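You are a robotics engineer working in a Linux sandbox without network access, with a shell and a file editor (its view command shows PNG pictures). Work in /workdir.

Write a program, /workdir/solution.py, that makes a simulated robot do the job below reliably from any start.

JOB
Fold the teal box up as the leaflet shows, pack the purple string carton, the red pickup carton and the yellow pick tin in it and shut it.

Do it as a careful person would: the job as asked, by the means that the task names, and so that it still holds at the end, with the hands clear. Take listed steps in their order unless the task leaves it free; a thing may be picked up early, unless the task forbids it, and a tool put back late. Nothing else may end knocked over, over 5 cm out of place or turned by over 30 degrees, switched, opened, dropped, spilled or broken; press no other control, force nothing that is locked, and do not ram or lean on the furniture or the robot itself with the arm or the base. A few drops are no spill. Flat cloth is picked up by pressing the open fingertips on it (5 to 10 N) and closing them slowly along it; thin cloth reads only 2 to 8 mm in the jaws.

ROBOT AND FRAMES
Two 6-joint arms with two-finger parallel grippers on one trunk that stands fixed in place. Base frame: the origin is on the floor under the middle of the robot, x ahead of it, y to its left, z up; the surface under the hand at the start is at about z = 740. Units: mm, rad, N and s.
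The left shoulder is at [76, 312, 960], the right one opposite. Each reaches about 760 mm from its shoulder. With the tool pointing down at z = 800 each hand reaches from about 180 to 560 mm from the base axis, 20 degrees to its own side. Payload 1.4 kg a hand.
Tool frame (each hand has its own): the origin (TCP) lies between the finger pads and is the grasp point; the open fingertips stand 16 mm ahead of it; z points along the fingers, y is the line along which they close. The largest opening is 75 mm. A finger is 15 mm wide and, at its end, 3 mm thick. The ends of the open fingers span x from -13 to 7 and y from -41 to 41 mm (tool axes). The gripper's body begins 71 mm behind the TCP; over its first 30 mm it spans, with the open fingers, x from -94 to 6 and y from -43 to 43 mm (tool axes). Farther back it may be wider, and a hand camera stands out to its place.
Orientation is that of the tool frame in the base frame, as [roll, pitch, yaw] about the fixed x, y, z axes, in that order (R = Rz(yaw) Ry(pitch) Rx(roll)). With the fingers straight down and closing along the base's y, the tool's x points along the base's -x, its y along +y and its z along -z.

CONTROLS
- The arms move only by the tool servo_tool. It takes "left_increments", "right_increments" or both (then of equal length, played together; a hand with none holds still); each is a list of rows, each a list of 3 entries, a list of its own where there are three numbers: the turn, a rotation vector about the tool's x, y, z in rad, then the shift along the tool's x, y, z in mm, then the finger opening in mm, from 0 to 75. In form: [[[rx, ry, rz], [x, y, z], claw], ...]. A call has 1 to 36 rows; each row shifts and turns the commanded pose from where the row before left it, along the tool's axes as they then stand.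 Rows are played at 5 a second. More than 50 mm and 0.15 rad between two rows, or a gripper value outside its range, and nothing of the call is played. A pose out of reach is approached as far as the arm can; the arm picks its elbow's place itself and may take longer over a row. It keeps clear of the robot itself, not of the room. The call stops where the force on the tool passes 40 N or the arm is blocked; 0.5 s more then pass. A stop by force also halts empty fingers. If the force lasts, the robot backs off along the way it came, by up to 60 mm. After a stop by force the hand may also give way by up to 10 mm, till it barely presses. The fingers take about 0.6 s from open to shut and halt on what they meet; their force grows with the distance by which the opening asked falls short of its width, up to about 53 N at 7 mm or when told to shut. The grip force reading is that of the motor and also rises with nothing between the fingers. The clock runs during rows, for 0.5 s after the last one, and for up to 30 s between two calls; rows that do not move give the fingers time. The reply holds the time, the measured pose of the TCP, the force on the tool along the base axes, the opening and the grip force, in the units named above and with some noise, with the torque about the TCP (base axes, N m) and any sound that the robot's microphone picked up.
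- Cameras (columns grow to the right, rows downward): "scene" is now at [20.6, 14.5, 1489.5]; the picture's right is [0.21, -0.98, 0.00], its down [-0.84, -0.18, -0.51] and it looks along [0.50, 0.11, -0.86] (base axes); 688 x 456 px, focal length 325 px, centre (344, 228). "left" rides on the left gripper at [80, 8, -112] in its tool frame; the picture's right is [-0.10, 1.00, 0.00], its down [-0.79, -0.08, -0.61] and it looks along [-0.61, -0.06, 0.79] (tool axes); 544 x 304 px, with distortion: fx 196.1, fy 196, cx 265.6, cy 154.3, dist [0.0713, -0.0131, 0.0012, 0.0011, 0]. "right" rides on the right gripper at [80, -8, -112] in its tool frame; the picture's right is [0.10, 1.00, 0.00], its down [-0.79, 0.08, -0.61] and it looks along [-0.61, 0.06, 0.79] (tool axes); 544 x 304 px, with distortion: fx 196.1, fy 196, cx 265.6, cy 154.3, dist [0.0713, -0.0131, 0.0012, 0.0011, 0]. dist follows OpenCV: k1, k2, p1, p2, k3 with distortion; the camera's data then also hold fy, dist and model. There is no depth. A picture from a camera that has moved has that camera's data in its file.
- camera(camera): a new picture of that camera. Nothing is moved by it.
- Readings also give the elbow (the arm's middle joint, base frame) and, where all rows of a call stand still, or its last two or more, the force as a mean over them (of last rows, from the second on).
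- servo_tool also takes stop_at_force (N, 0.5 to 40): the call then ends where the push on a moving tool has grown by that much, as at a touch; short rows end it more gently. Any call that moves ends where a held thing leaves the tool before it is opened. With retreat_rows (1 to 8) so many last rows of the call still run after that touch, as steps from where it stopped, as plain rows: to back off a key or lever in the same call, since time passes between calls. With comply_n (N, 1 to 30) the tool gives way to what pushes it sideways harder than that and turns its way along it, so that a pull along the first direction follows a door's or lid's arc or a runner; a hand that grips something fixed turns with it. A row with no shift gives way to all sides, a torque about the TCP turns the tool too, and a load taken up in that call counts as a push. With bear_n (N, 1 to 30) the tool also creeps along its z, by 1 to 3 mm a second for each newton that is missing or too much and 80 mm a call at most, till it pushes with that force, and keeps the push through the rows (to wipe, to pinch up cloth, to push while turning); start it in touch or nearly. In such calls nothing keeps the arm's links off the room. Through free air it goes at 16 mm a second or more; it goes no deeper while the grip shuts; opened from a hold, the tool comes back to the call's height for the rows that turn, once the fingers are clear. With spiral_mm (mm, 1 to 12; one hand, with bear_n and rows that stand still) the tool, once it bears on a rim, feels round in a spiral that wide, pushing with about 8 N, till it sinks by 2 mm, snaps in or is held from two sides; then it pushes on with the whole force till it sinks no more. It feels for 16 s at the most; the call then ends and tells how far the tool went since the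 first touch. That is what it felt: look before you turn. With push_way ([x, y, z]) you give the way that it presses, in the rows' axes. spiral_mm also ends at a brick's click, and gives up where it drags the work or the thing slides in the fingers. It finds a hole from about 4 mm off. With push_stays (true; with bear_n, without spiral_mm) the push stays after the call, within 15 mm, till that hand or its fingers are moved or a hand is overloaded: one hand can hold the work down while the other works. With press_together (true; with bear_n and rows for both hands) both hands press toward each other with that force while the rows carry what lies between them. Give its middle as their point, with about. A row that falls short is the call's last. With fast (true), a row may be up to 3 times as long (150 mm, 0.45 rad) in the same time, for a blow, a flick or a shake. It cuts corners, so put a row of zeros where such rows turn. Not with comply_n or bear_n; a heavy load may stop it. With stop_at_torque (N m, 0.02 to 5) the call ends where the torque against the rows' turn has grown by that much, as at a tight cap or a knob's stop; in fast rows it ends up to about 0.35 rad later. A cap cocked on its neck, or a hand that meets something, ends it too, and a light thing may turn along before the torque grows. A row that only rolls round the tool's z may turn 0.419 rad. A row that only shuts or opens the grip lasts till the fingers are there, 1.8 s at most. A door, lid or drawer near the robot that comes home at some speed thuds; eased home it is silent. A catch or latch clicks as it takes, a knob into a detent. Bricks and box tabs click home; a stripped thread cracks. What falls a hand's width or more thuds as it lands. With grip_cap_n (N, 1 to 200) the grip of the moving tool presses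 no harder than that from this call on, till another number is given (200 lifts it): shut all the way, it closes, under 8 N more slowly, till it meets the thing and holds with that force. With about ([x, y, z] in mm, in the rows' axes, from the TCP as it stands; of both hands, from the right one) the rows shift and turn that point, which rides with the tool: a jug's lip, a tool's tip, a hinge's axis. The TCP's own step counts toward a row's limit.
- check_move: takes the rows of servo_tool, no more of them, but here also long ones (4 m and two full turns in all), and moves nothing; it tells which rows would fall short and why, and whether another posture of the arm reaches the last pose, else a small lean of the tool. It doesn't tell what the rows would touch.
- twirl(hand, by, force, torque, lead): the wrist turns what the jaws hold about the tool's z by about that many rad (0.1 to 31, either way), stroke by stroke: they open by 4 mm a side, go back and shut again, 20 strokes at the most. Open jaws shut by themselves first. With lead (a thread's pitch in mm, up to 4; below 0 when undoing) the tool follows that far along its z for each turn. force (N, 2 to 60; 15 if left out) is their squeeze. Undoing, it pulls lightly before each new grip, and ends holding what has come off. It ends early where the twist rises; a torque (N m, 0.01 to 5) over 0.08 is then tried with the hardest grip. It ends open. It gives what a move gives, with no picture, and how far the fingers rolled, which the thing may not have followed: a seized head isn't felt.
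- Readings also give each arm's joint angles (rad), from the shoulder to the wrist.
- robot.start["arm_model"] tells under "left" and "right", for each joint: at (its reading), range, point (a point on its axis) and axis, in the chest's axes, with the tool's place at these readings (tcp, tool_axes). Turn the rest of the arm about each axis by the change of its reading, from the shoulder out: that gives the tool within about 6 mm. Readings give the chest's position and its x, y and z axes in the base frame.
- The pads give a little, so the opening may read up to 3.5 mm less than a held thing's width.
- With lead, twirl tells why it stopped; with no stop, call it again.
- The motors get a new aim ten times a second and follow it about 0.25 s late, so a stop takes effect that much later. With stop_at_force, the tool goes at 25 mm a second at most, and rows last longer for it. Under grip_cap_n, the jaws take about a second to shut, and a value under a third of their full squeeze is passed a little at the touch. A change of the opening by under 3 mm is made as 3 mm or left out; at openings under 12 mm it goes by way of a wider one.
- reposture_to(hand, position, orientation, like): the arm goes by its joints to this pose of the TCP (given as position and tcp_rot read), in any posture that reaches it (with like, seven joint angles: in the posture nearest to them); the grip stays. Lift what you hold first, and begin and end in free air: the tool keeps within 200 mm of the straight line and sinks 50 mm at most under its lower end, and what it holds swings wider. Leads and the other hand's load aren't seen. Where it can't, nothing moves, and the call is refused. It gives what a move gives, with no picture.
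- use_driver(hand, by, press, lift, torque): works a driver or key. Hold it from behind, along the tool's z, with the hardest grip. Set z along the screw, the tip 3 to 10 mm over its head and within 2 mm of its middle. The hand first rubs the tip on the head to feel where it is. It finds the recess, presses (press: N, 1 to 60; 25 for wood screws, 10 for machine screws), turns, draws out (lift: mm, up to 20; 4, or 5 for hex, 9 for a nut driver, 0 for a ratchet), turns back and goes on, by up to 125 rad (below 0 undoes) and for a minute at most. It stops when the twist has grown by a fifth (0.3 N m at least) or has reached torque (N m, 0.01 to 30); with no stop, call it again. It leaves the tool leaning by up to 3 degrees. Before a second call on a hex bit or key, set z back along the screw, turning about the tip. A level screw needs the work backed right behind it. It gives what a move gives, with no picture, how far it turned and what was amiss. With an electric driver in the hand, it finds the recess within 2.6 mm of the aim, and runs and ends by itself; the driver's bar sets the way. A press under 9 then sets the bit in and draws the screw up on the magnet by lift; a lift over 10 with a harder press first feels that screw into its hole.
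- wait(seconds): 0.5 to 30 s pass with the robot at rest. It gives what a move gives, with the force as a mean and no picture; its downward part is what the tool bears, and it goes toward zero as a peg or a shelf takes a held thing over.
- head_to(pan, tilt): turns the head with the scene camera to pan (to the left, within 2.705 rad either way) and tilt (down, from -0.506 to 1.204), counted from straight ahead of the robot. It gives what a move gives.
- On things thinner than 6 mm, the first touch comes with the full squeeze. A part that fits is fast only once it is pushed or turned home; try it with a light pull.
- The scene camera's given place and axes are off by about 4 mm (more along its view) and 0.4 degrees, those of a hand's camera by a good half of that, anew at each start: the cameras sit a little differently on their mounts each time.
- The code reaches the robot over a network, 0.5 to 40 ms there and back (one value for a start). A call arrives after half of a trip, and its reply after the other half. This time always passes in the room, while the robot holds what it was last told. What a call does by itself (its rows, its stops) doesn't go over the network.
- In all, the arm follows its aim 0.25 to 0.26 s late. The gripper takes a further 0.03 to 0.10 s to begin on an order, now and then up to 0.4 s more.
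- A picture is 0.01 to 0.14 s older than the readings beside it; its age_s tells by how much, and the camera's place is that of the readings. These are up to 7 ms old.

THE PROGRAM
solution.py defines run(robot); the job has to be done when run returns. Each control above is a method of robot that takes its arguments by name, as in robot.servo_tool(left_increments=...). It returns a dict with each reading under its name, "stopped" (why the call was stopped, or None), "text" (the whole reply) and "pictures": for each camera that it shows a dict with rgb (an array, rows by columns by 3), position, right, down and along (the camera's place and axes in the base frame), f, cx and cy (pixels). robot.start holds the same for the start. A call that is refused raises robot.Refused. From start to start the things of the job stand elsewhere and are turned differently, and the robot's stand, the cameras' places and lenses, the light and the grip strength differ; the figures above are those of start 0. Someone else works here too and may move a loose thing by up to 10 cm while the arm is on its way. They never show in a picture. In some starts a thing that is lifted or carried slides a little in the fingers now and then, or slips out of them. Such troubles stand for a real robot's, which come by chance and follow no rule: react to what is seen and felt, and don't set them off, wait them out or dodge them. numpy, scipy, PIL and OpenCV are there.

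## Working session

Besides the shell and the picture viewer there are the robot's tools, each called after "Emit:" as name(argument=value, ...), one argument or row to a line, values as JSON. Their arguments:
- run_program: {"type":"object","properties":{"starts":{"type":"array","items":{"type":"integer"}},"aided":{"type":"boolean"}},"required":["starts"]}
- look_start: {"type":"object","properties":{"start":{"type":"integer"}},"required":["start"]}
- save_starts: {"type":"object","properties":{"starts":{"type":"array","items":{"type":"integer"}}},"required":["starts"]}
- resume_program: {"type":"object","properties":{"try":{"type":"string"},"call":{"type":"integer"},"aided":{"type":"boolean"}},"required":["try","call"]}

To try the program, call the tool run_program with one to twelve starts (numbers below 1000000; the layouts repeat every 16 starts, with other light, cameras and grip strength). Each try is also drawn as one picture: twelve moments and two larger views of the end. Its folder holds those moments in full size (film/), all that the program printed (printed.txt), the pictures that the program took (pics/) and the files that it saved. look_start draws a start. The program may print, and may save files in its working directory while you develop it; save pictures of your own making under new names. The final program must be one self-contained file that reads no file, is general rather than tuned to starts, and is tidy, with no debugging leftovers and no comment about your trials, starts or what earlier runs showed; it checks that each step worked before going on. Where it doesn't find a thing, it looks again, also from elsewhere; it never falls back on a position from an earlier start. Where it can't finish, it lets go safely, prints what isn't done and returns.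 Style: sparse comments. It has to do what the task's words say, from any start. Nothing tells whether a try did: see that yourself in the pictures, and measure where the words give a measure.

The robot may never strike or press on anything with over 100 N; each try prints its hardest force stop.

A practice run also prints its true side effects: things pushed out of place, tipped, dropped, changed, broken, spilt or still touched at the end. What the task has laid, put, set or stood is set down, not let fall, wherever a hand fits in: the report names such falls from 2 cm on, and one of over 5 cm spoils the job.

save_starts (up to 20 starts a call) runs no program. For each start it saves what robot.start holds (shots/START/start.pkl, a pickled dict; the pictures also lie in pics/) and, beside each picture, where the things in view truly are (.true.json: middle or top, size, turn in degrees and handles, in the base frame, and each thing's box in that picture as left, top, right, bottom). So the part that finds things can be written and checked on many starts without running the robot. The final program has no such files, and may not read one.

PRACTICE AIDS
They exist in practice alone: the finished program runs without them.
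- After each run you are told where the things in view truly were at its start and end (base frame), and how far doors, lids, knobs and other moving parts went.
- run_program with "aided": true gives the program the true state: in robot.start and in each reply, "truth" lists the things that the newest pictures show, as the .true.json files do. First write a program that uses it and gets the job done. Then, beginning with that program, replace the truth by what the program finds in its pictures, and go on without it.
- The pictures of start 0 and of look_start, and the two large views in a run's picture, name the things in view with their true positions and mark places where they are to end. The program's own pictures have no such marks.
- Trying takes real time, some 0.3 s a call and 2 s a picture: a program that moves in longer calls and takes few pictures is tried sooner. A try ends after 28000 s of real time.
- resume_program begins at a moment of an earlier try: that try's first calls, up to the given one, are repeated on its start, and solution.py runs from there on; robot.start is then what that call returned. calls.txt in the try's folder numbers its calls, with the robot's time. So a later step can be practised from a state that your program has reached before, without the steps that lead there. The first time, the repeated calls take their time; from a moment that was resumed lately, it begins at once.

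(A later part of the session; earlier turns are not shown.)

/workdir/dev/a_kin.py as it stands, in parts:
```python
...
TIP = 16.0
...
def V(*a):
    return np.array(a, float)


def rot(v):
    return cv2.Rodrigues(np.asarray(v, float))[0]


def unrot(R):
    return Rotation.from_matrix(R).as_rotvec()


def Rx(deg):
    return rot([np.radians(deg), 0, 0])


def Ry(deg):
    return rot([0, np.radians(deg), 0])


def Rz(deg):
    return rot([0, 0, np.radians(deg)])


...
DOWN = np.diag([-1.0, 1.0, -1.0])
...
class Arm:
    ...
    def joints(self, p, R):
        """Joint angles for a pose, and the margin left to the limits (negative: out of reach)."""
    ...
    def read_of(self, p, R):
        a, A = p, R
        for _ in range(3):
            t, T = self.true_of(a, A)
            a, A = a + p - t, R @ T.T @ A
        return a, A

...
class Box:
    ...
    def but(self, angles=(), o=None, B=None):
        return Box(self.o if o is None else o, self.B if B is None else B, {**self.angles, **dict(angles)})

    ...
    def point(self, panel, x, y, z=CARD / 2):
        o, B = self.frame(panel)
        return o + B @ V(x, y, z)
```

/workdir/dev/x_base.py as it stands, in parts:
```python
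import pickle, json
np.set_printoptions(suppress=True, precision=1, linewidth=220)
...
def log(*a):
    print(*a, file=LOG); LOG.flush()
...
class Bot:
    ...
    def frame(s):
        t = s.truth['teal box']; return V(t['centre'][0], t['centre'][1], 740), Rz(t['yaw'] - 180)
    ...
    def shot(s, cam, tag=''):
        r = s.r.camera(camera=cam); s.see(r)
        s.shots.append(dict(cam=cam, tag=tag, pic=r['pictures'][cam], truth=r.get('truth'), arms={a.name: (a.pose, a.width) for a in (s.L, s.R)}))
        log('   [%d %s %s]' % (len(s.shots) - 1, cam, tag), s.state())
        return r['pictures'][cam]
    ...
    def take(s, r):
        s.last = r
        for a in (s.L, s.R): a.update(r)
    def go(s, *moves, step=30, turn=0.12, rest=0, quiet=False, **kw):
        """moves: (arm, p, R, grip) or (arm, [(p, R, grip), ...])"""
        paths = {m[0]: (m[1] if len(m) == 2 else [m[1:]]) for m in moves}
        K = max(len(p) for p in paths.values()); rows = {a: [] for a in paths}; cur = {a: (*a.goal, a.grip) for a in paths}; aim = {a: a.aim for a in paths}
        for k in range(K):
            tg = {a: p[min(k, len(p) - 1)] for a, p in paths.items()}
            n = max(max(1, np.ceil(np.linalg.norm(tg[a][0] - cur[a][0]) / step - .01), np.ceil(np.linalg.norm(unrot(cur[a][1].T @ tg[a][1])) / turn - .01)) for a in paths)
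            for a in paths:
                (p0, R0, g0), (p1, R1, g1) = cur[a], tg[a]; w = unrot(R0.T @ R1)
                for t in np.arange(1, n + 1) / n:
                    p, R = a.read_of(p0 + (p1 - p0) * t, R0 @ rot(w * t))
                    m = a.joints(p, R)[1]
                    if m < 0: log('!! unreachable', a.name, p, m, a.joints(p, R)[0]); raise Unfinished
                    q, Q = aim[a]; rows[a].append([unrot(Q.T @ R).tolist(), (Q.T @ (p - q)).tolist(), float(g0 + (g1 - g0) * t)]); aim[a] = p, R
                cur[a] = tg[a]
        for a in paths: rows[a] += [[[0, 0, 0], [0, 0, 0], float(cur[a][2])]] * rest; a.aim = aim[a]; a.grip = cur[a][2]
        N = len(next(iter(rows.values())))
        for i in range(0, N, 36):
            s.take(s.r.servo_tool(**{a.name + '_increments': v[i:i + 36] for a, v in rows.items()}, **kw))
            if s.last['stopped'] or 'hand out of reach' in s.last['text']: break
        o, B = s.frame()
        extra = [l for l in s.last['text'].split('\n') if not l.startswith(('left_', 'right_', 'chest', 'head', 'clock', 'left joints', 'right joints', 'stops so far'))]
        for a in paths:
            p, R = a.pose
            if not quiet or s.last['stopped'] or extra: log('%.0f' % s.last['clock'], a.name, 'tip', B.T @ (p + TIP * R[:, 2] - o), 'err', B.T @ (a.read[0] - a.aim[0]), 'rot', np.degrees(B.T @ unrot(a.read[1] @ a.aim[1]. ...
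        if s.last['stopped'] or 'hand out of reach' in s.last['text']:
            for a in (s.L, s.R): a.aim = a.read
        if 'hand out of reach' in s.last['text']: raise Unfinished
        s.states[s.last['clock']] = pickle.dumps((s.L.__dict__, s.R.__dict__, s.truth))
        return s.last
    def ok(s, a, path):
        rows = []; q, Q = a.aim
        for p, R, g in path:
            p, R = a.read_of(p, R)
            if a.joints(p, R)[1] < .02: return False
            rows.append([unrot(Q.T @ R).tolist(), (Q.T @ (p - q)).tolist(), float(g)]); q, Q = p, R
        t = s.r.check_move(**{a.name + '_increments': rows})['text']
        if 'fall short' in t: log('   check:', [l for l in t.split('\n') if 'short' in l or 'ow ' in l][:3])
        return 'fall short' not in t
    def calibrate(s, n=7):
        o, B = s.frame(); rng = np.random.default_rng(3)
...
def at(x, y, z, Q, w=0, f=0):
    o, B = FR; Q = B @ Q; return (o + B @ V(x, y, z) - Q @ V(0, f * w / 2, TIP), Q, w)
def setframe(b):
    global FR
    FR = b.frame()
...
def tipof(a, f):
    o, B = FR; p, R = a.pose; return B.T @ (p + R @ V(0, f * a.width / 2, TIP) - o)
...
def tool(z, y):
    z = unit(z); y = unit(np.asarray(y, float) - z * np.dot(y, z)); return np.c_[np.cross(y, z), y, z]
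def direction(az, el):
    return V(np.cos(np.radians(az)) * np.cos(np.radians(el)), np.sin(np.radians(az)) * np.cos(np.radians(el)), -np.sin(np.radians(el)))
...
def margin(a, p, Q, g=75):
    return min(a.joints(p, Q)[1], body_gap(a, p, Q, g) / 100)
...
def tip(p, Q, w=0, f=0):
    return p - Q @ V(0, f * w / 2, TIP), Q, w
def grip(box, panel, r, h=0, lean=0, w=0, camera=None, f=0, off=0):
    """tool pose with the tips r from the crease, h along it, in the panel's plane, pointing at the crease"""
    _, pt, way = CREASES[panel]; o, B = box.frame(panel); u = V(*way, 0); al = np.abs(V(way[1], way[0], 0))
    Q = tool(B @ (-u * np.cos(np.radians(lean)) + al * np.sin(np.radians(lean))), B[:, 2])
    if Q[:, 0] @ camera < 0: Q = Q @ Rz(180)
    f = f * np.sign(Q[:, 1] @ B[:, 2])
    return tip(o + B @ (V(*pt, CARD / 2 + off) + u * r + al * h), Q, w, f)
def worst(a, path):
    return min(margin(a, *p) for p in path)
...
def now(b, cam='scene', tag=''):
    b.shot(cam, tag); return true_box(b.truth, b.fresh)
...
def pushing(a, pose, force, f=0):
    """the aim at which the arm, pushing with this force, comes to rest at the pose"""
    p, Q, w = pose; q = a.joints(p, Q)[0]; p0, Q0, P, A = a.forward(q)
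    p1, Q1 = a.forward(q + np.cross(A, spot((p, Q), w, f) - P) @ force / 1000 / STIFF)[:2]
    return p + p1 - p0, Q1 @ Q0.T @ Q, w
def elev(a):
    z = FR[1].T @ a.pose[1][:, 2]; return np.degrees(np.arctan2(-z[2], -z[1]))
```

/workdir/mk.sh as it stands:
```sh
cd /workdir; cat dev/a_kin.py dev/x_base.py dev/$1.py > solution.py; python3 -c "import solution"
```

Emit:
resume_program(
  try="047_start1",
  call=249,
  aided=true,
)

```text
start 1: the program crashed; ended at 476 s after 9 calls; force stops 0; side effects: order box is still touched; order box front is still touched; order box inner is still touched; order box does not stay where it was left; picture: runs/048_start1/film.png
truly, at the start (base frame, mm): teal box middle [424.0, -125.0, 741.0], turned -177.0 degrees; purple string carton middle [483.0, 184.0, 750.0], turned -95.0 degrees; teal box inside top [424.0, -127.0, 743.0], turned -177.0 degrees; red pickup carton middle [396.0, 186.0, 753.0], turned -102.0 degrees; yellow pick tin middle [656.0, 148.0, 749.0], turned -2.0 degrees; teal box right side middle [296.0, -132.0, 741.0], turned to -0.0 degrees (shut 90.0, open 0.0); teal box right front ear middle [290.0, -14.0, 741.0], turned to -0.0 degrees (shut 90.0, open 0.0); teal box right back ear middle [302.0, -249.0, 741.0], turned to 0.0 degrees (shut 90.0, open 0.0); teal box front wall middle [418.0, -7.0, 741.0], turned to -0.0 degrees (shut 90.0, open 0.0); teal box wall top middle [416.0, 23.0, 741.0], turned to -0.0 degrees (shut 90.0, open 0.0); teal box inner wall middle [415.0, 52.0, 741.0], turned to -0.0 degrees (shut 90.0, open 0.0); teal box back wall middle [430.0, -243.0, 741.0], turned to -0.0 degrees (shut 90.0, open 0.0); caddy middle [500.0, 440.0, 756.0], turned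 -90.0 degrees; teal box right lid wing middle [318.0, -366.0, 741.0], turned to 0.0 degrees (shut 90.0, open 0.0); teal box left side middle [552.0, -118.0, 741.0], turned to 0.0 degrees (shut 90.0, open 0.0); teal box left front ear middle [546.0, -1.0, 741.0], turned to -0.0 degrees (shut 90.0, open 0.0)
truly, at the end (base frame, mm): teal box middle [380.0, -251.0, 750.0], turned 179.0 degrees; purple string carton middle [483.0, 184.0, 750.0], turned -95.0 degrees; teal box inside top [380.0, -253.0, 752.0], turned 179.0 degrees; red pickup carton middle [396.0, 186.0, 753.0], turned -102.0 degrees; yellow pick tin middle [656.0, 148.0, 749.0], turned -2.0 degrees; teal box front wall middle [380.0, -158.0, 772.0], turned to 90.5 degrees (shut 90.0, open 0.0); teal box inner wall middle [379.0, -164.0, 776.0], turned to 121.6 degrees (shut 90.0, open 0.0); teal box wall top middle [378.0, -160.0, 800.0], turned to 57.8 degrees (shut 90.0, open 0.0); teal box right front ear middle [307.0, -161.0, 769.0], turned to 90.0 degrees (shut 90.0, open 0.0); teal box left front ear middle [453.0, -162.0, 776.0], turned to 89.9 degrees (shut 90.0, open 0.0); teal box left back ear middle [451.0, -343.0, 786.0], turned to 79.9 degrees (shut 90.0, open 0.0); teal box left side middle [481.0, -250.0, 781.0], turned to 88.0 degrees (shut 90.0, open 0.0); teal box right side middle [276.0, -248.0, 772.0], turned to 88.0 degrees (shut 90.0, open 0.0); teal box back wall middle [378.0, -369.0, 756.0], turned to -2.2 degrees (shut 90.0, open 0.0); teal box right back ear middle [304.0, -341.0, 780.0], turned to 82.0 degrees (shut 90.0, open 0.0); teal box lid middle [377.0, -482.0, 757.0], turned to -1.0 degrees (shut 90.0, open 0.0)
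truly, parts that move: teal box right side turns from 90 (shut) to 0 (open) degrees: -0 at the start, -0 to 88 on the way, 88 at the end; teal box right front ear turns from 90 (shut) to 0 (open) degrees: -0 at the start, -0 to 90 on the way, 90 at the end; teal box right back ear turns from 90 (shut) to 0 (open) degrees: 0 at the start, 0 to 82.6 on the way, 82 at the end; teal box front wall turns from 90 (shut) to 0 (open) degrees: -0 at the start, -0 to 90.6 on the way, 90.5 at the end; teal box wall top turns from 90 (shut) to 0 (open) degrees: -0 at the start, -0 to 57.8 on the way, 57.8 at the end; teal box inner wall turns from 90 (shut) to 0 (open) degrees: -0 at the start, -0 to 124.1 on the way, 121.6 at the end; teal box back wall turns from 90 (shut) to 0 (open) degrees: -0 at the start, -2.2 to 0.2 on the way, -2.2 at the end; teal box right lid wing turns from 90 (shut) to 0 (open) degrees: 0 at the start, 0 to 0 on the way, 0 at the end
Traceback (most recent call last):
  File "solution.py", line 334, in run
    try: main(b, robot)
         ~~~~^^^^^^^^^^
  File "solution.py", line 478, in main
    b.go((R, [pose(110), pose(66)]), rest=1); tell('over'); b.shot('right')
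              ~~~~^^^^^
TypeError: 'NoneType' object is not callable
```

```bash
cd /workdir; cut -c1-220 runs/048_start1/log.txt | sed 's/lbe=[^ ]* //; s/llw=[^ ]* //; s/rbe=[^ ]* //'
```

```text
   [0 left ] fw=90.5 iw=122.2 lfe=89.9? ls=88.0 rfe=90.0 rs=88.0 wt=57.2 box [380.0, -251.0, 742.0] 179.0 tilt 0
476 right tip [ 33.5 -21.5  83.4] err [-1.2  0.1 -4.7] rot [0.  0.3 0. ] F [ 0.7  0.3 -0.7] w 0.0  
476 left tip [-13.4  86.4   9.3] err [ 13.8 -10.1  23.2] rot [-2.8 -1.9  0. ] F [ 10.5 -14.4   4.2] w 8.4  
   [1 left ] bw=-2.2 fw=90.5 iw=121.6 lfe=89.9? ls=88.0 l=-0.9 rfe=90.0 rs=88.0 wt=57.7 box [380.0, -251.0, 750.0] 179.0 tilt 4
   check: ['right hand would fall short: row 1, 2, 3 (row 1: the arm would meet the other arm; short by 88.0 mm and 1.204 rad; another posture of the arm reaches the last pose)']
55 90 45 0.51 False
   check: ['right hand would fall short: row 1, 2, 3 (row 1: the arm would meet the other arm; short by 97.0 mm and 1.274 rad; another posture of the arm reaches the last pose)']
55 90 55 0.44 False
   check: ['right hand would fall short: row 1, 2, 3 (row 1: the arm would meet the other arm; short by 101.0 mm and 1.292 rad; another posture of the arm reaches the last pose)']
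55 90 65 0.37 False
55 70 45 -0.0 False
55 70 55 -0.01 False
55 70 65 -0.04 False
55 50 45 -0.48 False
55 50 55 -0.46 False
55 50 65 -0.46 False
   check: ['right hand would fall short: row 1, 2, 3 (row 1: the arm would meet the other arm; short by 87.0 mm and 1.152 rad; another posture of the arm reaches the last pose)']
70 90 45 0.51 False
   check: ['right hand would fall short: row 1, 2, 3 (row 1: the arm would meet the other arm; short by 99.0 mm and 1.274 rad; another posture of the arm reaches the last pose)']
70 90 55 0.44 False
   check: ['right hand would fall short: row 1, 2, 3 (row 1: the arm would meet the other arm; short by 105.0 mm and 1.292 rad; another posture of the arm reaches the last pose)']
70 90 65 0.38 False
70 70 45 -0.0 False
70 70 55 -0.01 False
70 70 65 -0.03 False
70 50 45 -0.48 False
70 50 55 -0.45 False
70 50 65 -0.45 False
```

```bash
cd /workdir
python3 - <<'E'
s=open('dev/x_base.py').read()
a=s.index("    def go(s, *moves"); e=s.index("    def ok(s, a, path)")
new='''    def go(s, *moves, step=30, turn=0.12, rest=0, quiet=False, **kw):
        """moves: (arm, p, R, grip) or (arm, [(p, R, grip), ...])"""
        paths = {m[0]: (m[1] if len(m) == 2 else [m[1:]]) for m in moves}
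        K = max(len(p) for p in paths.values()); rows = {a: [] for a in paths}; cur = {a: (*a.goal, a.grip) for a in paths}
        for k in range(K):
            tg = {a: p[min(k, len(p) - 1)] for a, p in paths.items()}
            n = max(max(1, np.ceil(np.linalg.norm(tg[a][0] - cur[a][0]) / step - .01), np.ceil(np.linalg.norm(unrot(cur[a][1].T @ tg[a][1])) / turn - .01)) for a in paths)
            for a in paths:
                (p0, R0, g0), (p1, R1, g1) = cur[a], tg[a]; w = unrot(R0.T @ R1)
                for t in np.arange(1, n + 1) / n:
                    p, R = a.read_of(p0 + (p1 - p0) * t, R0 @ rot(w * t))
                    m = a.joints(p, R)[1]
                    if m < 0: log('!! unreachable', a.name, p, m, a.joints(p, R)[0]); raise Unfinished
                    rows[a].append((p, R, float(g0 + (g1 - g0) * t)))
                cur[a] = tg[a]
        for a in paths: rows[a] += rows[a][-1:] * rest
        extra = []
        for _ in range(12):
            before = {a: (*a.aim, a.grip) for a in (s.L, s.R)}; inc = {}
            for a, P in rows.items():
                Z = [before[a]] + P[:36]
                inc[a.name + '_increments'] = [[unrot(Q.T @ R).tolist(), (Q.T @ (p - q)).tolist(), g] for (q, Q, _), (p, R, g) in zip(Z, Z[1:])]
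                a.aim, a.grip = Z[-1][:2], Z[-1][2]
            s.take(s.r.servo_tool(**inc, **kw)); why = s.last['stopped'] or ''
            extra += [l for l in s.last['text'].split('\\n') if not l.startswith(('left_', 'right_', 'chest', 'head', 'clock', 'left joints', 'right joints', 'stops so far'))]
            if why or 'hand out of reach' in s.last['text']:
                for a in (s.L, s.R): a.aim = a.read
                if 'left the tool' not in why: break
                k = int(re.search(r'row (\\d+)', s.last['text']).group(1)) - 1; N = len(next(iter(rows.values())))
                rows = {a: rows[a][k:] if a in rows else [before[a]] * (N - k) for a in (s.L, s.R)}
                n = int(max(np.ceil(max(np.linalg.norm(P[0][0] - a.aim[0]) / 45, np.linalg.norm(unrot(a.aim[1].T @ P[0][1])) / .14)) for a, P in rows.items()))
                for a, P in rows.items():
                    w = unrot(a.aim[1].T @ P[0][1]); rows[a] = [(a.aim[0] + (P[0][0] - a.aim[0]) * t, a.aim[1] @ rot(w * t), P[0][2]) for t in np.arange(1, n) / n] + P
                continue
            rows = {a: P[36:] for a, P in rows.items()}
            if not next(iter(rows.values())): break
        o, B = s.frame()
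        for a in paths:
            p, R = a.pose
            if not quiet or extra: log('%.0f' % s.last['clock'], a.name, 'tip', B.T @ (p + TIP * R[:, 2] - o), 'err', B.T @ (a.read[0] - a.aim[0]), 'rot', np.degrees(B.T @ unrot(a.read[1] @ a.aim[1].T)), 'F', B.T @ a.force, 'w', a.width, str([e[:70] for e in extra] or ''))
        if 'hand out of reach' in s.last['text']: raise Unfinished
        s.states[s.last['clock']] = pickle.dumps((s.L.__dict__, s.R.__dict__, s.truth))
        return s.last
'''
s=s[:a]+new+s[e:]
s=s.replace("import pickle, json","import pickle, json, re")
open('dev/x_base.py','w').write(s)
E
cat > dev/e17.py <<'E'
RESUME = '045_start1'
def main(b, robot):
    setframe(b); L, R = b.L, b.R
    box = now(b); setframe(b)
    def wall(fw, rest):
        top = np.interp(rest, (25, 50, 130, 180), (0, 12, 88, 90)); return box.but({'front': fw, 'top': top, 'inner': rest - top})
    H = Rx(15) @ DOWN
    def hand(el, lean): return box.B @ Rx(el - 90) @ Ry(-lean) @ DOWN
    def tell(tag): log('     fingers', tipof(L, -1), tipof(L, 1), 'el %.1f' % elev(L), L.width); b.shot('left', tag)
    b.go((R, [at(20, -40, 110, H), at(20, -40, 10, H)]), rest=0, quiet=True); b.go((R, [at(20, -40, -22, H)]), rest=1, step=6)
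    p, Q = L.pose
    b.go((L, [(p, Q, 0), (p, Q, 30), (p - 45 * Q[:, 2] + V(0, 10, -5), Q, 30)]), rest=1, quiet=True); tell('free')
    A0 = b.truth['teal box inner wall']['now'] + b.truth['teal box wall top']['now']; D = 18
    def sweep(fw, a, F, w, el=33, back=0):
        o, B = wall(fw, a).frame('inner'); Q = hand(el, 0)
        return pushing(L, tip(o + B @ V(0, 151.4 + D, -1.5) + V(0, back, 0), Q, w, -1), B[:, 2] * F, -1)
    b.go((L, [sweep(10, A0, 0, 0, back=70)]), rest=0, quiet=True); b.go((L, [sweep(0, A0, 0, 0, back=50), sweep(10, A0 + 8, 2, 0, back=0)]), rest=1); tell('under')
    for C in ((20, 30), (40, 50, 60), (70, 80, 88)):
        b.go((L, [sweep(fw, A0 + 15, np.interp(fw, (0, 20, 70, 88), (2, 3, 4, 6)), np.interp(fw, (15, 45), (0, 40))) for fw in C]), rest=1); tell('fw%d' % C[-1])
    def vee(a, lean, Fy, Fz, fw=89, d=D, low=119):
        m = wall(fw, a); lo = m.point('front', 0, low, 0); up = m.point('inner', 0, 151.4 + d, 0); y = box.B.T @ (lo - up)
        el = np.clip(np.degrees(np.arctan2(y[1], -y[2])), 33, 88)
        return pushing(L, tip(up, hand(el, lean), np.linalg.norm(y), -1), box.B @ V(0, -Fy, -Fz)), el
    for a, lean, Fy, Fz, low in ((55, 0, 6, 5, 119), (70, 0, 6, 6, 119), (85, 0, 6, 8, 119), (100, 2, 6, 9, 120), (115, 6, 6, 9, 122), (130, 10, 6, 9, 124), (145, 15, 6, 8, 125), (160, 20, 6, 7, 126), (170, 22, 4, 5, 126)):
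        P, el = vee(a, lean, Fy, Fz, low=low); log('plan', a, 'el %.1f w %.1f' % (el, P[2]), round(margin(L, *P), 2))
        b.go((L, [P]), rest=2, step=12); tell('a%d' % a)
    p, Q, w = P
    b.go((L, [(p, Q, 0)]), rest=4); tell('shut')
    b.go((L, [(p, Q, 11)]), rest=4); tell('loose')
E
sh mk.sh e17
```

```text
(no output)
```

Emit:
resume_program(
  try="045_start1",
  call=200,
  aided=true,
)

```text
start 1: the program ran to its end; ended at 459 s after 38 calls; force stops 0; side effects: order box is still touched; order box front is still touched; order box inner is still touched; picture: runs/049_start1/film.png
truly, at the start (base frame, mm): teal box middle [424.0, -125.0, 741.0], turned -177.0 degrees; purple string carton middle [483.0, 184.0, 750.0], turned -95.0 degrees; teal box inside top [424.0, -127.0, 743.0], turned -177.0 degrees; red pickup carton middle [396.0, 186.0, 753.0], turned -102.0 degrees; yellow pick tin middle [656.0, 148.0, 749.0], turned -2.0 degrees; teal box right side middle [296.0, -132.0, 741.0], turned to -0.0 degrees (shut 90.0, open 0.0); teal box right front ear middle [290.0, -14.0, 741.0], turned to -0.0 degrees (shut 90.0, open 0.0); teal box right back ear middle [302.0, -249.0, 741.0], turned to 0.0 degrees (shut 90.0, open 0.0); teal box front wall middle [418.0, -7.0, 741.0], turned to -0.0 degrees (shut 90.0, open 0.0); teal box wall top middle [416.0, 23.0, 741.0], turned to -0.0 degrees (shut 90.0, open 0.0); teal box inner wall middle [415.0, 52.0, 741.0], turned to -0.0 degrees (shut 90.0, open 0.0); teal box back wall middle [430.0, -243.0, 741.0], turned to -0.0 degrees (shut 90.0, open 0.0); caddy middle [500.0, 440.0, 756.0], turned -90.0 degrees; teal box right lid wing middle [318.0, -366.0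, 741.0], turned to 0.0 degrees (shut 90.0, open 0.0); teal box left side middle [552.0, -118.0, 741.0], turned to 0.0 degrees (shut 90.0, open 0.0); teal box left front ear middle [546.0, -1.0, 741.0], turned to -0.0 degrees (shut 90.0, open 0.0)
truly, at the end (base frame, mm): teal box middle [393.0, -248.0, 741.0], turned 179.0 degrees; teal box inside top [393.0, -249.0, 743.0], turned 179.0 degrees; yellow pick tin middle [656.0, 148.0, 749.0], turned -2.0 degrees; teal box wall top middle [394.0, -158.0, 797.0], turned to 35.7 degrees (shut 90.0, open 0.0); teal box inner wall middle [394.0, -171.0, 777.0], turned to 117.9 degrees (shut 90.0, open 0.0); teal box front wall middle [394.0, -156.0, 768.0], turned to 89.6 degrees (shut 90.0, open 0.0); teal box left back ear middle [467.0, -341.0, 770.0], turned to 80.5 degrees (shut 90.0, open 0.0); teal box left side middle [496.0, -249.0, 768.0], turned to 86.8 degrees (shut 90.0, open 0.0); teal box back wall middle [392.0, -366.0, 741.0], turned to 0.1 degrees (shut 90.0, open 0.0); teal box right back ear middle [319.0, -339.0, 770.0], turned to 82.7 degrees (shut 90.0, open 0.0); teal box right side middle [290.0, -247.0, 768.0], turned to 86.8 degrees (shut 90.0, open 0.0); teal box lid middle [391.0, -479.0, 742.0], turned to -0.1 degrees (shut 90.0, open 0.0); teal box left lid wing middle [509.0, -484.0, 742.0], turned to 1.0 degrees (shut 90.0, open 0.0); teal box right lid wing middle [273.0, -481.0, 742.0], turned to 0.1 degrees (shut 90.0, open 0.0); teal box lid flap middle [390.0, -587.0, 741.0], turned to -0.0 degrees (shut 90.0, open 0.0); box leaflet middle [772.0, -150.0, 873.0], turned -93.0 degrees
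truly, parts that move: teal box right side turns from 90 (shut) to 0 (open) degrees: -0 at the start, -0 to 87.1 on the way, 86.8 at the end; teal box right front ear turns from 90 (shut) to 0 (open) degrees: -0 at the start, -0 to 112.8 on the way, 89.6 at the end; teal box right back ear turns from 90 (shut) to 0 (open) degrees: 0 at the start, 0 to 82.9 on the way, 82.7 at the end; teal box front wall turns from 90 (shut) to 0 (open) degrees: -0 at the start, -0 to 91.9 on the way, 89.6 at the end; teal box wall top turns from 90 (shut) to 0 (open) degrees: -0 at the start, -0 to 48 on the way, 35.7 at the end; teal box inner wall turns from 90 (shut) to 0 (open) degrees: -0 at the start, -0 to 117.9 on the way, 117.9 at the end; teal box back wall turns from 90 (shut) to 0 (open) degrees: -0 at the start, -0 to 0.1 on the way, 0.1 at the end; teal box right lid wing turns from 90 (shut) to 0 (open) degrees: 0 at the start, 0 to 0.1 on the way, 0.1 at the end
```

```bash
cd /workdir; cat > lg.sh <<'E'
cut -c1-${2:-230} /workdir/runs/$1*/log.txt | sed 's/lbe=[^ ]* //; s/llw=[^ ]* //; s/rbe=[^ ]* //; s/  */ /g'
E
sh lg.sh 049
```

```text
 [0 scene ] fw=0.9 iw=33.6 lfe=77.0 ls=86.6 rfe=82.9 rs=87.1 wt=8.9 box [391.0, -233.0, 741.0] 180.0 tilt 0
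432 right tip [ 24. -40. 3.2] err [ 4.1 -0.1 25.2] rot [ 0.4 -0.4 -0.2] F [-2.2 -0.9 14. ] w 0.0 
 fingers [ 8.7 200.5 54.6] [ 8.6 221.6 33.1] el 44.4 30.1
 [1 left free] fw=0.9 iw=18.7 lfe=77.0 ls=86.6 rfe=82.9 rs=87.1 wt=1.3 box [391.0, -233.0, 741.0] 180.0 tilt 0
436 left tip [ 1. 168.1 24.6] err [ 0.4 7.1 -6.3] rot [1.4 0.9 0.8] F [-0.9 5.1 0.7] w 0.0 
 fingers [ 1. 168.1 24.6] [ 1. 168.1 24.6] el 32.8 0.0
 [2 left under] fw=9.0 iw=27.0 lfe=77.0 ls=86.6 rfe=82.9 rs=87.1 wt=6.6 box [391.0, -233.0, 741.0] 180.0 tilt 0
437 left tip [ 0.6 163.3 32.7] err [ 1.6 13. -18. ] rot [2.4 1.5 1.9] F [ 0. 4.3 -1.3] w 19.8 
 fingers [ 0.7 157.9 40.9] [ 0.4 168.8 24.4] el 33.5 19.8
 [3 left fw30] fw=22.4 iw=27.9 lfe=77.0 ls=86.6 rfe=82.9 rs=87.1 wt=8.3 box [391.0, -233.0, 741.0] 180.0 tilt 0
438 left tip [ 0.1 132.6 53.6] err [ 3.4 7.1 -6.3] rot [0.8 0.7 1. ] F [ 3.2 1.1 -1.5] w 40.0 
 fingers [ 0.2 121.7 70.3] [ 0. 143.5 36.8] el 33.0 40.0
 [4 left fw60] fw=58.7 iw=26.7 lfe=82.9 ls=81.8 rfe=85.2 rs=85.7 wt=7.3 box [391.0, -233.0, 741.0] 180.0 tilt 0
440 left tip [-0.3 93.2 59. ] err [7.1 1.5 7.9] rot [-1.1 -0.7 0.5] F [-1.1 3.3 2.8] w 40.3 
 fingers [-0.5 82.2 75.8] [ -0.2 104.3 42.1] el 33.2 40.3
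 [5 left fw88] fw=89.2 iw=25.2 lfe=89.5 ls=81.7 rfe=89.5 rs=85.2 wt=6.1 box [391.0, -233.0, 741.0] 180.0 tilt 0
plan 55 el 33.0 w 47.1 0.84
441 left tip [-0.8 87.7 54.4] err [ 9.7 2.5 17.6] rot [-2.1 -0.7 0.2] F [0.4 5.3 5.6] w 47.4 
 fingers [-0.9 74.8 74.3] [ -0.6 100.5 34.4] el 32.8 47.4
 [6 left a55] fw=90.8 iw=30.6 lfe=93.0 ls=81.7 rfe=96.1 rs=85.0 wt=11.2 box [391.0, -233.0, 741.0] 180.0 tilt 0
plan 70 el 33.0 w 44.6 0.86
442 left tip [-1. 83.7 52.1] err [10.8 1.2 24.7] rot [-3.4 -0.7 -0.2] F [-1.7 7.2 7. ] w 44.6 
 fingers [-1. 71.7 70.9] [-0.9 95.6 33.3] el 32.4 44.6
 [7 left a70] fw=91.7 iw=35.4 lfe=100.5 ls=81.5 rfe=108.7 rs=84.8 wt=15.0 box [391.0, -233.0, 741.0] 180.0 tilt 0
plan 85 el 34.8 w 41.4 0.9
443 left tip [-1. 79.2 48.3] err [13.5 -4.8 36.1] rot [-5.7 -1.3 -1. ] F [0.1 6.4 7. ] w 41.9 
 fingers [-1.1 67.6 65.8] [-0.8 90.7 30.8] el 33.5 41.9
 [8 left a85] fw=91.9 iw=36.8 lfe=102.3 ls=81.5 rfe=112.8 rs=84.7 wt=28.3 box [391.0, -233.0, 741.0] 180.0 tilt 0
plan 100 el 42.9 w 36.8 0.97
446 left tip [-0.4 70.5 45.3] err [ 16.3 -15.8 39.8] rot [-5.6 -3. 0.1] F [ 5.3 -0.6 6.2] w 35.6 ['stopped in row 4 (left hand): the held thing left the tool; the comman']
 fingers [-0.7 58.5 58.5] [-0. 82.4 32.1] el 42.0 35.6
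 [9 left a100] fw=91.2 iw=38.5 lfe=96.7 ls=82.4 rfe=100.5 rs=84.5 wt=47.9 box [392.0, -241.0, 741.0] 180.0 tilt 0
plan 115 el 52.9 w 31.1 0.85
448 left tip [-1.9 78.8 46.3] err [ 18. -13.8 39.1] rot [-5.7 -1.5 0.6] F [0.2 5.7 9.7] w 29.4 
 fingers [-0.9 59.4 55.6] [-0.9 82.1 37. ] el 50.8 29.4
 [10 left a115] fw=91.1 iw=48.8 lfe=96.5 ls=82.8 rfe=99.7 rs=84.5 wt=48.0 box [392.0, -241.0, 741.0] 180.0 tilt 0
plan 130 el 64.7 w 25.5 0.62
450 left tip [-1.1 76.2 48.9] err [ 19.8 -12.5 40.4] rot [-5. -2.9 1. ] F [-3.2 9.9 11.5] w 24.2 ['stopped in row 3 (left hand): the held thing left the tool; the comman']
 fingers [-0.2 57.5 54.6] [ 0. 78.9 43.2] el 61.7 24.2
 [11 left a130] fw=90.9 iw=59.5 lfe=95.2 ls=83.2 rfe=97.0 rs=84.4 wt=46.0 box [393.0, -245.0, 741.0] 180.0 tilt 0
plan 145 el 72.5 w 20.9 0.51
453 left tip [-1.7 79.5 48.7] err [20. -7.9 35. ] rot [-3.2 -3.6 1.2] F [-0.6 4. 7.1] w 20.1 ['stopped in row 3 (left hand): the held thing left the tool; the comman']
 fingers [ 0.2 58.1 52.3] [ 0.5 76.9 45.2] el 69.3 20.1
 [12 left a145] fw=89.0 iw=88.4 lfe=90.8 ls=83.9 rfe=90.4 rs=84.5 wt=38.6 box [393.0, -248.0, 741.0] 179.0 tilt 0
plan 160 el 80.8 w 16.2 0.36
454 left tip [-3.4 82. 49.6] err [19.1 -2.7 31.7] rot [-2.6 -3.6 1.5] F [-0.5 6.1 6.8] w 17.1 
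 fingers [-0.1 58.7 51.6] [ 0.1 75.4 47.6] el 76.3 17.1
 [13 left a160] fw=90.6 iw=97.3 lfe=92.3 ls=84.6 rfe=92.3 rs=84.7 wt=37.7 box [393.0, -248.0, 741.0] 179.0 tilt 0
plan 170 el 83.8 w 13.2 0.32
456 left tip [-3. 83.7 49.7] err [14. -7.1 28.1] rot [-2.7 -2.9 0.9] F [0.2 2.7 7. ] w 14.9 
 fingers [ 0.4 61.4 51. ] [ 0.5 76.1 48.4] el 79.7 14.9
 [14 left a170] fw=90.1 iw=105.6 lfe=91.1 ls=85.3 rfe=91.1 rs=85.3 wt=37.8 box [393.0, -248.0, 741.0] 179.0 tilt 0
457 left tip [-3.2 85.6 49.3] err [13.8 -5.3 27.6] rot [-2.3 -2.9 1. ] F [-1.1 2.7 6.2] w 11.2 
 fingers [ 0.2 65.1 50.2] [ 0.3 76.2 48.3] el 80.2 11.2
 [15 left shut] fw=89.6 iw=117.6 lfe=89.6 ls=86.2 rfe=89.6 rs=86.2 wt=37.7 box [393.0, -248.0, 741.0] 179.0 tilt 0
459 left tip [-0.3 86.9 52.2] err [0. 0. 0.] rot [0. 0. 0.] F [ 1.5 -2.7 1.2] w 11.8 ['left hand out of reach, approached as far as the arm can: row 1 (row 1']
UNFINISHED 
```

```bash
cd /workdir
cat > dev/e17.py <<'E'
RESUME = '045_start1'
def main(b, robot):
    setframe(b); L, R = b.L, b.R
    box = now(b); setframe(b)
    def wall(fw, rest):
        top = np.interp(rest, (50, 100, 180), (50, 70, 90)); return box.but({'front': fw, 'top': top, 'inner': rest - top})
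    H = Rx(15) @ DOWN
    def hand(el, lean): return box.B @ Rx(el - 90) @ Ry(-lean) @ DOWN
    def tell(tag): log('     fingers', tipof(L, -1), tipof(L, 1), 'el %.1f' % elev(L), L.width); b.shot('left', tag)
    b.go((R, [at(20, -40, 110, H), at(20, -40, 10, H)]), rest=0, quiet=True); b.go((R, [at(20, -40, -22, H)]), rest=1, step=6)
    p, Q = L.pose
    def deep(el, w, Fy=0, Fz=0, Y=144): return pushing(L, tip(box.point('base', 0, Y, 3.2 + (w - 3.2) * np.cos(np.radians(el)) * (w > 0)), hand(el, np.interp(el, (50, 88), (0, 20))), w, -1), box.B @ V(0, -Fy, -Fz), -1)
    b.go((L, [(p, Q, 0), (p, Q, 13), deep(42, 13, 1, 1)]), rest=1, step=10); tell('deep')
    b.go((L, [deep(42, 0, 1, 6)]), rest=3); tell('shut')
    b.go((L, [deep(el, 0, 0, 8, 145) for el in (55, 70, 88)]), rest=2); tell('bent'); robot.wait(seconds=6)
    b.go((L, [deep(el, 0, 0, 3, 145) for el in (70, 52)] + [deep(52, 25, Y=138)]), rest=1, quiet=True); p, Q = L.goal
    b.go((L, [(p - 75 * Q[:, 2], Q, 25)]), rest=1, quiet=True); tell('free')
    A0 = b.truth['teal box inner wall']['now'] + b.truth['teal box wall top']['now']; D = 24
    def sweep(fw, a, F, w, el=33, back=0, T=0):
        o, B = wall(fw, a).frame('inner'); Q = hand(el, 0)
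        return pushing(L, tip(o + B @ V(0, 151.4 + D, -1.5) + V(0, back, 0), Q, w, -1), B[:, 2] * F + B[:, 1] * T, -1)
    b.go((L, [sweep(10, A0, 0, 0, back=70), sweep(0, A0, 0, 0, back=15)]), rest=1, quiet=True); tell('under')
    for C in ((0, 10, 20, 30), (40, 50, 60), (70, 80, 88)):
        b.go((L, [sweep(fw, A0 + 25, np.interp(fw, (0, 20, 70, 88), (3, 3.5, 4, 5)), np.interp(fw, (10, 40), (0, 42)), T=np.interp(fw, (0, 20, 88), (0, 2, 1))) for fw in C]), rest=1); tell('fw%d' % C[-1])
    def vee(a, lean, Fy, Fz, fw=89, d=28, low=119):
        m = wall(fw, a); lo = m.point('front', 0, low, 0); up = m.point('inner', 0, 151.4 + d, 0); y = box.B.T @ (lo - up)
        el = np.clip(np.degrees(np.arctan2(y[1], -y[2])), 33, 88)
        return pushing(L, tip(lo, hand(el, lean), np.linalg.norm(y), 1), box.B @ V(0, -Fy, -Fz)), el
    for a, lean, Fy, Fz in ((95, 2, 5, 4), (115, 8, 5, 6), (130, 14, 5, 7), (145, 18, 5, 7), (160, 22, 4, 7), (170, 22, 3, 7)):
        P, el = vee(a, lean, Fy, Fz); log('plan', a, 'el %.1f w %.1f' % (el, P[2]), round(margin(L, *P), 2))
        b.go((L, [P]), rest=2, step=12); tell('a%d' % a)
    p, Q, w = P
    b.go((L, [(p, Q, 0)]), rest=4); tell('shut')
    b.go((L, [(p, Q, 12)]), rest=4); tell('loose')
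    b.go((L, [(p, Q, 0)]), rest=4); tell('shut')
E
sh mk.sh e17
```

```text
(no output)
```

Emit:
resume_program(
  try="045_start1",
  call=200,
  aided=true,
)

```text
start 1: the program ran to its end; ended at 468 s after 37 calls; force stops 0; side effects: order box is still touched; order box front is still touched; order box inner is still touched; picture: runs/050_start1/film.png
truly, at the start (base frame, mm): teal box middle [424.0, -125.0, 741.0], turned -177.0 degrees; purple string carton middle [483.0, 184.0, 750.0], turned -95.0 degrees; teal box inside top [424.0, -127.0, 743.0], turned -177.0 degrees; red pickup carton middle [396.0, 186.0, 753.0], turned -102.0 degrees; yellow pick tin middle [656.0, 148.0, 749.0], turned -2.0 degrees; teal box right side middle [296.0, -132.0, 741.0], turned to -0.0 degrees (shut 90.0, open 0.0); teal box right front ear middle [290.0, -14.0, 741.0], turned to -0.0 degrees (shut 90.0, open 0.0); teal box right back ear middle [302.0, -249.0, 741.0], turned to 0.0 degrees (shut 90.0, open 0.0); teal box front wall middle [418.0, -7.0, 741.0], turned to -0.0 degrees (shut 90.0, open 0.0); teal box wall top middle [416.0, 23.0, 741.0], turned to -0.0 degrees (shut 90.0, open 0.0); teal box inner wall middle [415.0, 52.0, 741.0], turned to -0.0 degrees (shut 90.0, open 0.0); teal box back wall middle [430.0, -243.0, 741.0], turned to -0.0 degrees (shut 90.0, open 0.0); caddy middle [500.0, 440.0, 756.0], turned -90.0 degrees; teal box right lid wing middle [318.0, -366.0, 741.0], turned to 0.0 degrees (shut 90.0, open 0.0); teal box left side middle [552.0, -118.0, 741.0], turned to 0.0 degrees (shut 90.0, open 0.0); teal box left front ear middle [546.0, -1.0, 741.0], turned to -0.0 degrees (shut 90.0, open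 0.0)
truly, at the end (base frame, mm): teal box middle [391.0, -233.0, 741.0], turned -180.0 degrees; purple string carton middle [483.0, 184.0, 750.0], turned -95.0 degrees; teal box inside top [391.0, -235.0, 743.0], turned -180.0 degrees; yellow pick tin middle [656.0, 148.0, 749.0], turned -2.0 degrees; teal box wall top middle [391.0, -145.0, 797.0], turned to 43.1 degrees (shut 90.0, open 0.0); teal box inner wall middle [391.0, -153.0, 774.0], turned to 123.1 degrees (shut 90.0, open 0.0); teal box front wall middle [391.0, -142.0, 768.0], turned to 90.4 degrees (shut 90.0, open 0.0); teal box left back ear middle [465.0, -326.0, 769.0], turned to 80.7 degrees (shut 90.0, open 0.0); teal box back wall middle [391.0, -352.0, 741.0], turned to 0.1 degrees (shut 90.0, open 0.0); teal box left side middle [494.0, -233.0, 768.0], turned to 87.4 degrees (shut 90.0, open 0.0); teal box right back ear middle [318.0, -325.0, 769.0], turned to 82.8 degrees (shut 90.0, open 0.0); teal box right side middle [288.0, -233.0, 768.0], turned to 87.4 degrees (shut 90.0, open 0.0); teal box lid middle [391.0, -465.0, 742.0], turned to -0.1 degrees (shut 90.0, open 0.0); teal box left lid wing middle [509.0, -468.0, 742.0], turned to 1.0 degrees (shut 90.0, open 0.0); teal box right lid wing middle [274.0, -468.0, 742.0], turned to 0.1 degrees (shut 90.0, open 0.0); box leaflet middle [772.0, -150.0, 873.0], turned -93.0 degrees
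truly, parts that move: teal box right side turns from 90 (shut) to 0 (open) degrees: -0 at the start, -0 to 87.4 on the way, 87.4 at the end; teal box right front ear turns from 90 (shut) to 0 (open) degrees: -0 at the start, -0 to 94.6 on the way, 89.9 at the end; teal box right back ear turns from 90 (shut) to 0 (open) degrees: 0 at the start, 0 to 82.9 on the way, 82.8 at the end; teal box front wall turns from 90 (shut) to 0 (open) degrees: -0 at the start, -0.1 to 90.7 on the way, 90.4 at the end; teal box wall top turns from 90 (shut) to 0 (open) degrees: -0 at the start, -0 to 46.3 on the way, 43.1 at the end; teal box inner wall turns from 90 (shut) to 0 (open) degrees: -0 at the start, -0 to 124.5 on the way, 123.1 at the end; teal box back wall turns from 90 (shut) to 0 (open) degrees: -0 at the start, -0 to 0.1 on the way, 0.1 at the end; teal box right lid wing turns from 90 (shut) to 0 (open) degrees: 0 at the start, 0 to 0.1 on the way, 0.1 at the end
```

```bash
cd /workdir; sh lg.sh 050
```

```text
 [0 scene ] fw=0.9 iw=33.6 lfe=77.0 ls=86.6 rfe=82.9 rs=87.1 wt=8.9 box [391.0, -233.0, 741.0] 180.0 tilt 0
432 right tip [ 24. -40. 3.2] err [ 4.1 -0.1 25.2] rot [ 0.4 -0.4 -0.2] F [-2.2 -0.9 14. ] w 0.0 
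434 left tip [ 4.9 152.9 6.4] err [6.6 5.1 3.5] rot [ 0.4 -0.2 1.2] F [-1.5 3.3 2.9] w 13.0 
 fingers [ 5. 148.5 11.2] [ 4.8 157.3 1.6] el 42.8 13.0
 [1 left deep] fw=5.6 iw=22.1 lfe=77.0 ls=86.6 rfe=82.9 rs=87.1 wt=3.5 box [391.0, -233.0, 741.0] 180.0 tilt 0
435 left tip [ 3.8 151.3 1.8] err [12.4 -3.9 25.8] rot [-3.1 -1.5 -0.1] F [-3.3 7.6 8.9] w 2.2 
 fingers [ 3.8 150.6 2.6] [ 3.8 152.1 1. ] el 43.2 2.2
 [2 left shut] iw=34.6 lfe=77.0 ls=86.6 rfe=82.9 rs=87.1 wt=7.8 box [391.0, -232.0, 741.0] -180.0 tilt 0
438 left tip [ 5.6 149.3 4.7] err [ 22.2 -11.1 32.8] rot [-4.5 -2.1 0.3] F [2.8 4.7 8.8] w 2.2 
 fingers [ 5.6 149.2 4.7] [ 5.6 151.4 4.6] el 87.2 2.2
 [3 left bent] iw=74.5 lfe=77.0 ls=86.6 rfe=82.9 rs=87.1 wt=12.2 box [391.0, -232.0, 741.0] -180.0 tilt 0
 fingers [ -0.5 182.3 72. ] [ -0.8 202.3 56.5] el 52.3 25.4
 [4 left free] fw=0.8 iw=42.4 lfe=77.0 ls=86.6 rfe=82.8 rs=87.1 wt=1.3 box [391.0, -232.0, 741.0] -180.0 tilt 0
 fingers [ -0.1 184. 21.6] [ -0.1 184. 21.6] el 32.9 0.0
 [5 left under] fw=0.8 iw=42.4 lfe=77.0 ls=86.6 rfe=82.8 rs=87.1 wt=1.3 box [391.0, -232.0, 741.0] -180.0 tilt 0
452 left tip [ -0.7 144.9 45.3] err [ 1.3 11.8 -15.8] rot [2.3 1.7 1.5] F [-1.1 2.9 -2.7] w 27.6 
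 fingers [ -0.6 138.4 56.8] [ -0.9 153.5 33.7] el 33.2 27.6
 [6 left fw30] fw=31.9 iw=61.6 lfe=77.9 ls=85.2 rfe=82.8 rs=87.1 wt=6.9 box [391.0, -232.0, 741.0] -180.0 tilt 0
453 left tip [ -0.9 112.5 57.1] err [3.6 6.1 0.9] rot [0.1 0.4 0.6] F [-0.9 4.5 1.6] w 41.9 
 fingers [ -0.9 102. 74.6] [ -1. 124.9 39.5] el 33.1 41.9
 [7 left fw60] fw=60.9 iw=62.3 lfe=83.4 ls=81.7 rfe=85.5 rs=85.5 wt=7.0 box [391.0, -232.0, 741.0] -180.0 tilt 0
454 left tip [-1.3 78.5 54. ] err [ 5.8 -1.1 21.1] rot [-2.6 -0.6 -0.4] F [-2.1 5.9 6. ] w 41.9 
 fingers [-1.3 68. 71.5] [-1.4 90.9 36.4] el 33.2 41.9
 [8 left fw88] fw=90.5 iw=57.6 lfe=90.5 ls=81.7 rfe=90.1 rs=85.2 wt=4.9 box [391.0, -232.0, 741.0] -180.0 tilt 0
plan 95 el 51.8 w 45.1 0.68
456 left tip [-1.7 72.4 48.1] err [ 8.2 4.7 14.1] rot [-1.1 0.2 0.9] F [-1.6 7.3 4.3] w 45.0 
 fingers [-1.6 56. 62.3] [-1.9 90.9 33.9] el 50.8 45.0
 [9 left a95] fw=90.7 iw=77.8 lfe=92.4 ls=81.6 rfe=94.6 rs=85.0 wt=11.3 box [391.0, -232.0, 741.0] -180.0 tilt 0
plan 115 el 62.4 w 38.2 0.58
458 left tip [-2. 73.6 41.7] err [12.2 2.3 21.9] rot [-1.3 -0.7 0.8] F [2.2 2.4 7. ] w 36.6 
 fingers [-2. 58.4 50.3] [-2. 90.7 33.1] el 61.9 36.6
 [10 left a115] fw=90.6 iw=102.2 lfe=91.4 ls=81.6 rfe=92.7 rs=85.0 wt=10.3 box [391.0, -232.0, 741.0] -180.0 tilt 0
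plan 130 el 70.5 w 32.4 0.52
460 left tip [-2.3 73.7 40.7] err [15.1 1. 28.4] rot [-1.4 -1.5 1.1] F [ 4.5 -0. 9.8] w 32.5 ['stopped in row 3 (left hand): the held thing left the tool; the comman']
 fingers [-2.2 59.5 46.4] [-2.3 90. 35. ] el 69.6 32.5
 [11 left a130] fw=90.5 iw=111.3 lfe=90.7 ls=82.5 rfe=91.3 rs=84.9 wt=9.4 box [391.0, -233.0, 741.0] -180.0 tilt 0
plan 145 el 78.8 w 26.1 0.35
462 left tip [-2.6 76.5 40.1] err [15.5 4.3 30.2] rot [-0.7 -2.1 1.1] F [-7. 14.9 8.7] w 27.0 
 fingers [-2.6 63.3 43. ] [-2.5 89.7 37.2] el 77.6 27.0
 [12 left a145] fw=90.2 iw=117.0 lfe=90.2 ls=83.7 rfe=90.2 rs=84.9 wt=14.3 box [391.0, -233.0, 741.0] -180.0 tilt 0
plan 160 el 87.7 w 19.5 0.15
463 left tip [-3.2 79. 39.4] err [14.2 2.5 34.7] rot [-1.1 -2.3 0.9] F [1.5 4.2 9.4] w 21.7 
 fingers [-3.2 68.2 40.1] [-3.2 89.8 38.7] el 86.2 21.7
 [13 left a160] fw=89.7 iw=118.7 lfe=89.6 ls=85.0 rfe=89.6 rs=85.5 wt=25.0 box [391.0, -233.0, 741.0] -180.0 tilt 0
plan 170 el 88.0 w 14.9 0.17
465 left tip [-3.3 81.8 38.4] err [12.7 -2.4 35.9] rot [-1.4 -2.7 0.7] F [-5.6 13.7 10.2] w 16.4 
 fingers [-3.3 73.6 38.8] [-3.3 90. 38. ] el 87.2 16.4
 [14 left a170] fw=90.2 iw=123.1 lfe=89.7 ls=86.4 rfe=89.7 rs=86.4 wt=32.0 box [391.0, -233.0, 741.0] -180.0 tilt 0
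466 left tip [-3. 84.2 38.4] err [12.9 -0.1 35.8] rot [-0.8 -3. 0.6] F [ 2.3 0.2 10.8] w 10.2 
 fingers [-3.1 79.1 38.6] [-3. 89.3 38.2] el 87.7 10.2
 [15 left shut] fw=90.5 iw=124.5 lfe=89.9 ls=87.1 rfe=89.9 rs=87.1 wt=46.3 box [391.0, -233.0, 741.0] -180.0 tilt 0
468 left tip [-0.4 85.3 41.1] err [0. 0. 0.] rot [0. 0. 0.] F [-2.4 5.1 0.5] w 12.1 ['left hand out of reach, approached as far as the arm can: row 1 (row 1']
UNFINISHED 
```

```bash
cd /workdir
sed -i 's/str(\[e\[:70\] for e in extra\]/str([e[:70] if "left the tool" in e else e[:200] for e in extra]/' dev/x_base.py
cat > dev/e18.py <<'E'
RESUME = '047_start1'
def main(b, robot):
    L, R = b.L, b.R; R.aim = R.read
    box = now(b, 'left'); setframe(b)
    def tell(tag): log('     fingers', tipof(L, -1), tipof(L, 1), 'el %.1f' % elev(L), L.width); b.shot('left', tag)
    def hand(el, lean): return FR[1] @ Rx(el - 90) @ Ry(-lean) @ DOWN
    def P(w, Fz, Fy=0, z=5): return pushing(L, tip(FR[0] + FR[1] @ V(-20, 88, z), hand(88, 22), w), FR[1] @ V(0, -Fy, -Fz))
    p, Q = R.goal; b.go((R, [(p + V(0, 0, 80), Q, 0), (p + V(40, -90, 110), Q, 0)]), rest=1); box = now(b, 'left'); setframe(b)
    best = None
    for X in (55, 75, 92):
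      for az, roll in ((90, 0), (110, 0), (90, 90), (90, 45)):
        for el in (30, 45, 60):
            z = direction(az, el); Q = tool(z, np.cross(z, [0, 0, 1]))
            if Q[2, 0] < 0: Q = Q @ Rz(180)
            Q = Q @ Rz(-roll)
            def pose(h, Q=Q, X=X, back=0): p, Q, w = at(X, 88 - back, h, Q); return p + Q @ V(12 * (not roll), 0, 6), Q, 0
            path = [pose(130, back=150), pose(70), pose(10)]; mg = worst(R, path); ok = mg > .03 and b.ok(R, path); log(X, az, roll, el, round(mg, 2), ok)
            if ok and best is None: best = pose
    if not best: return
    pose = best
    b.go((R, [pose(130, back=150), pose(70)]), rest=1); tell('over'); b.shot('right')
    b.go((L, [P(11, 6)]), rest=2); tell('loose')
    for h in (50, 35, 20, 5, -10):
        b.go((R, [pose(h)]), rest=1, step=8); tell('press')
    b.shot('right')
E
sh mk.sh e18
```

```text
(no output)
```

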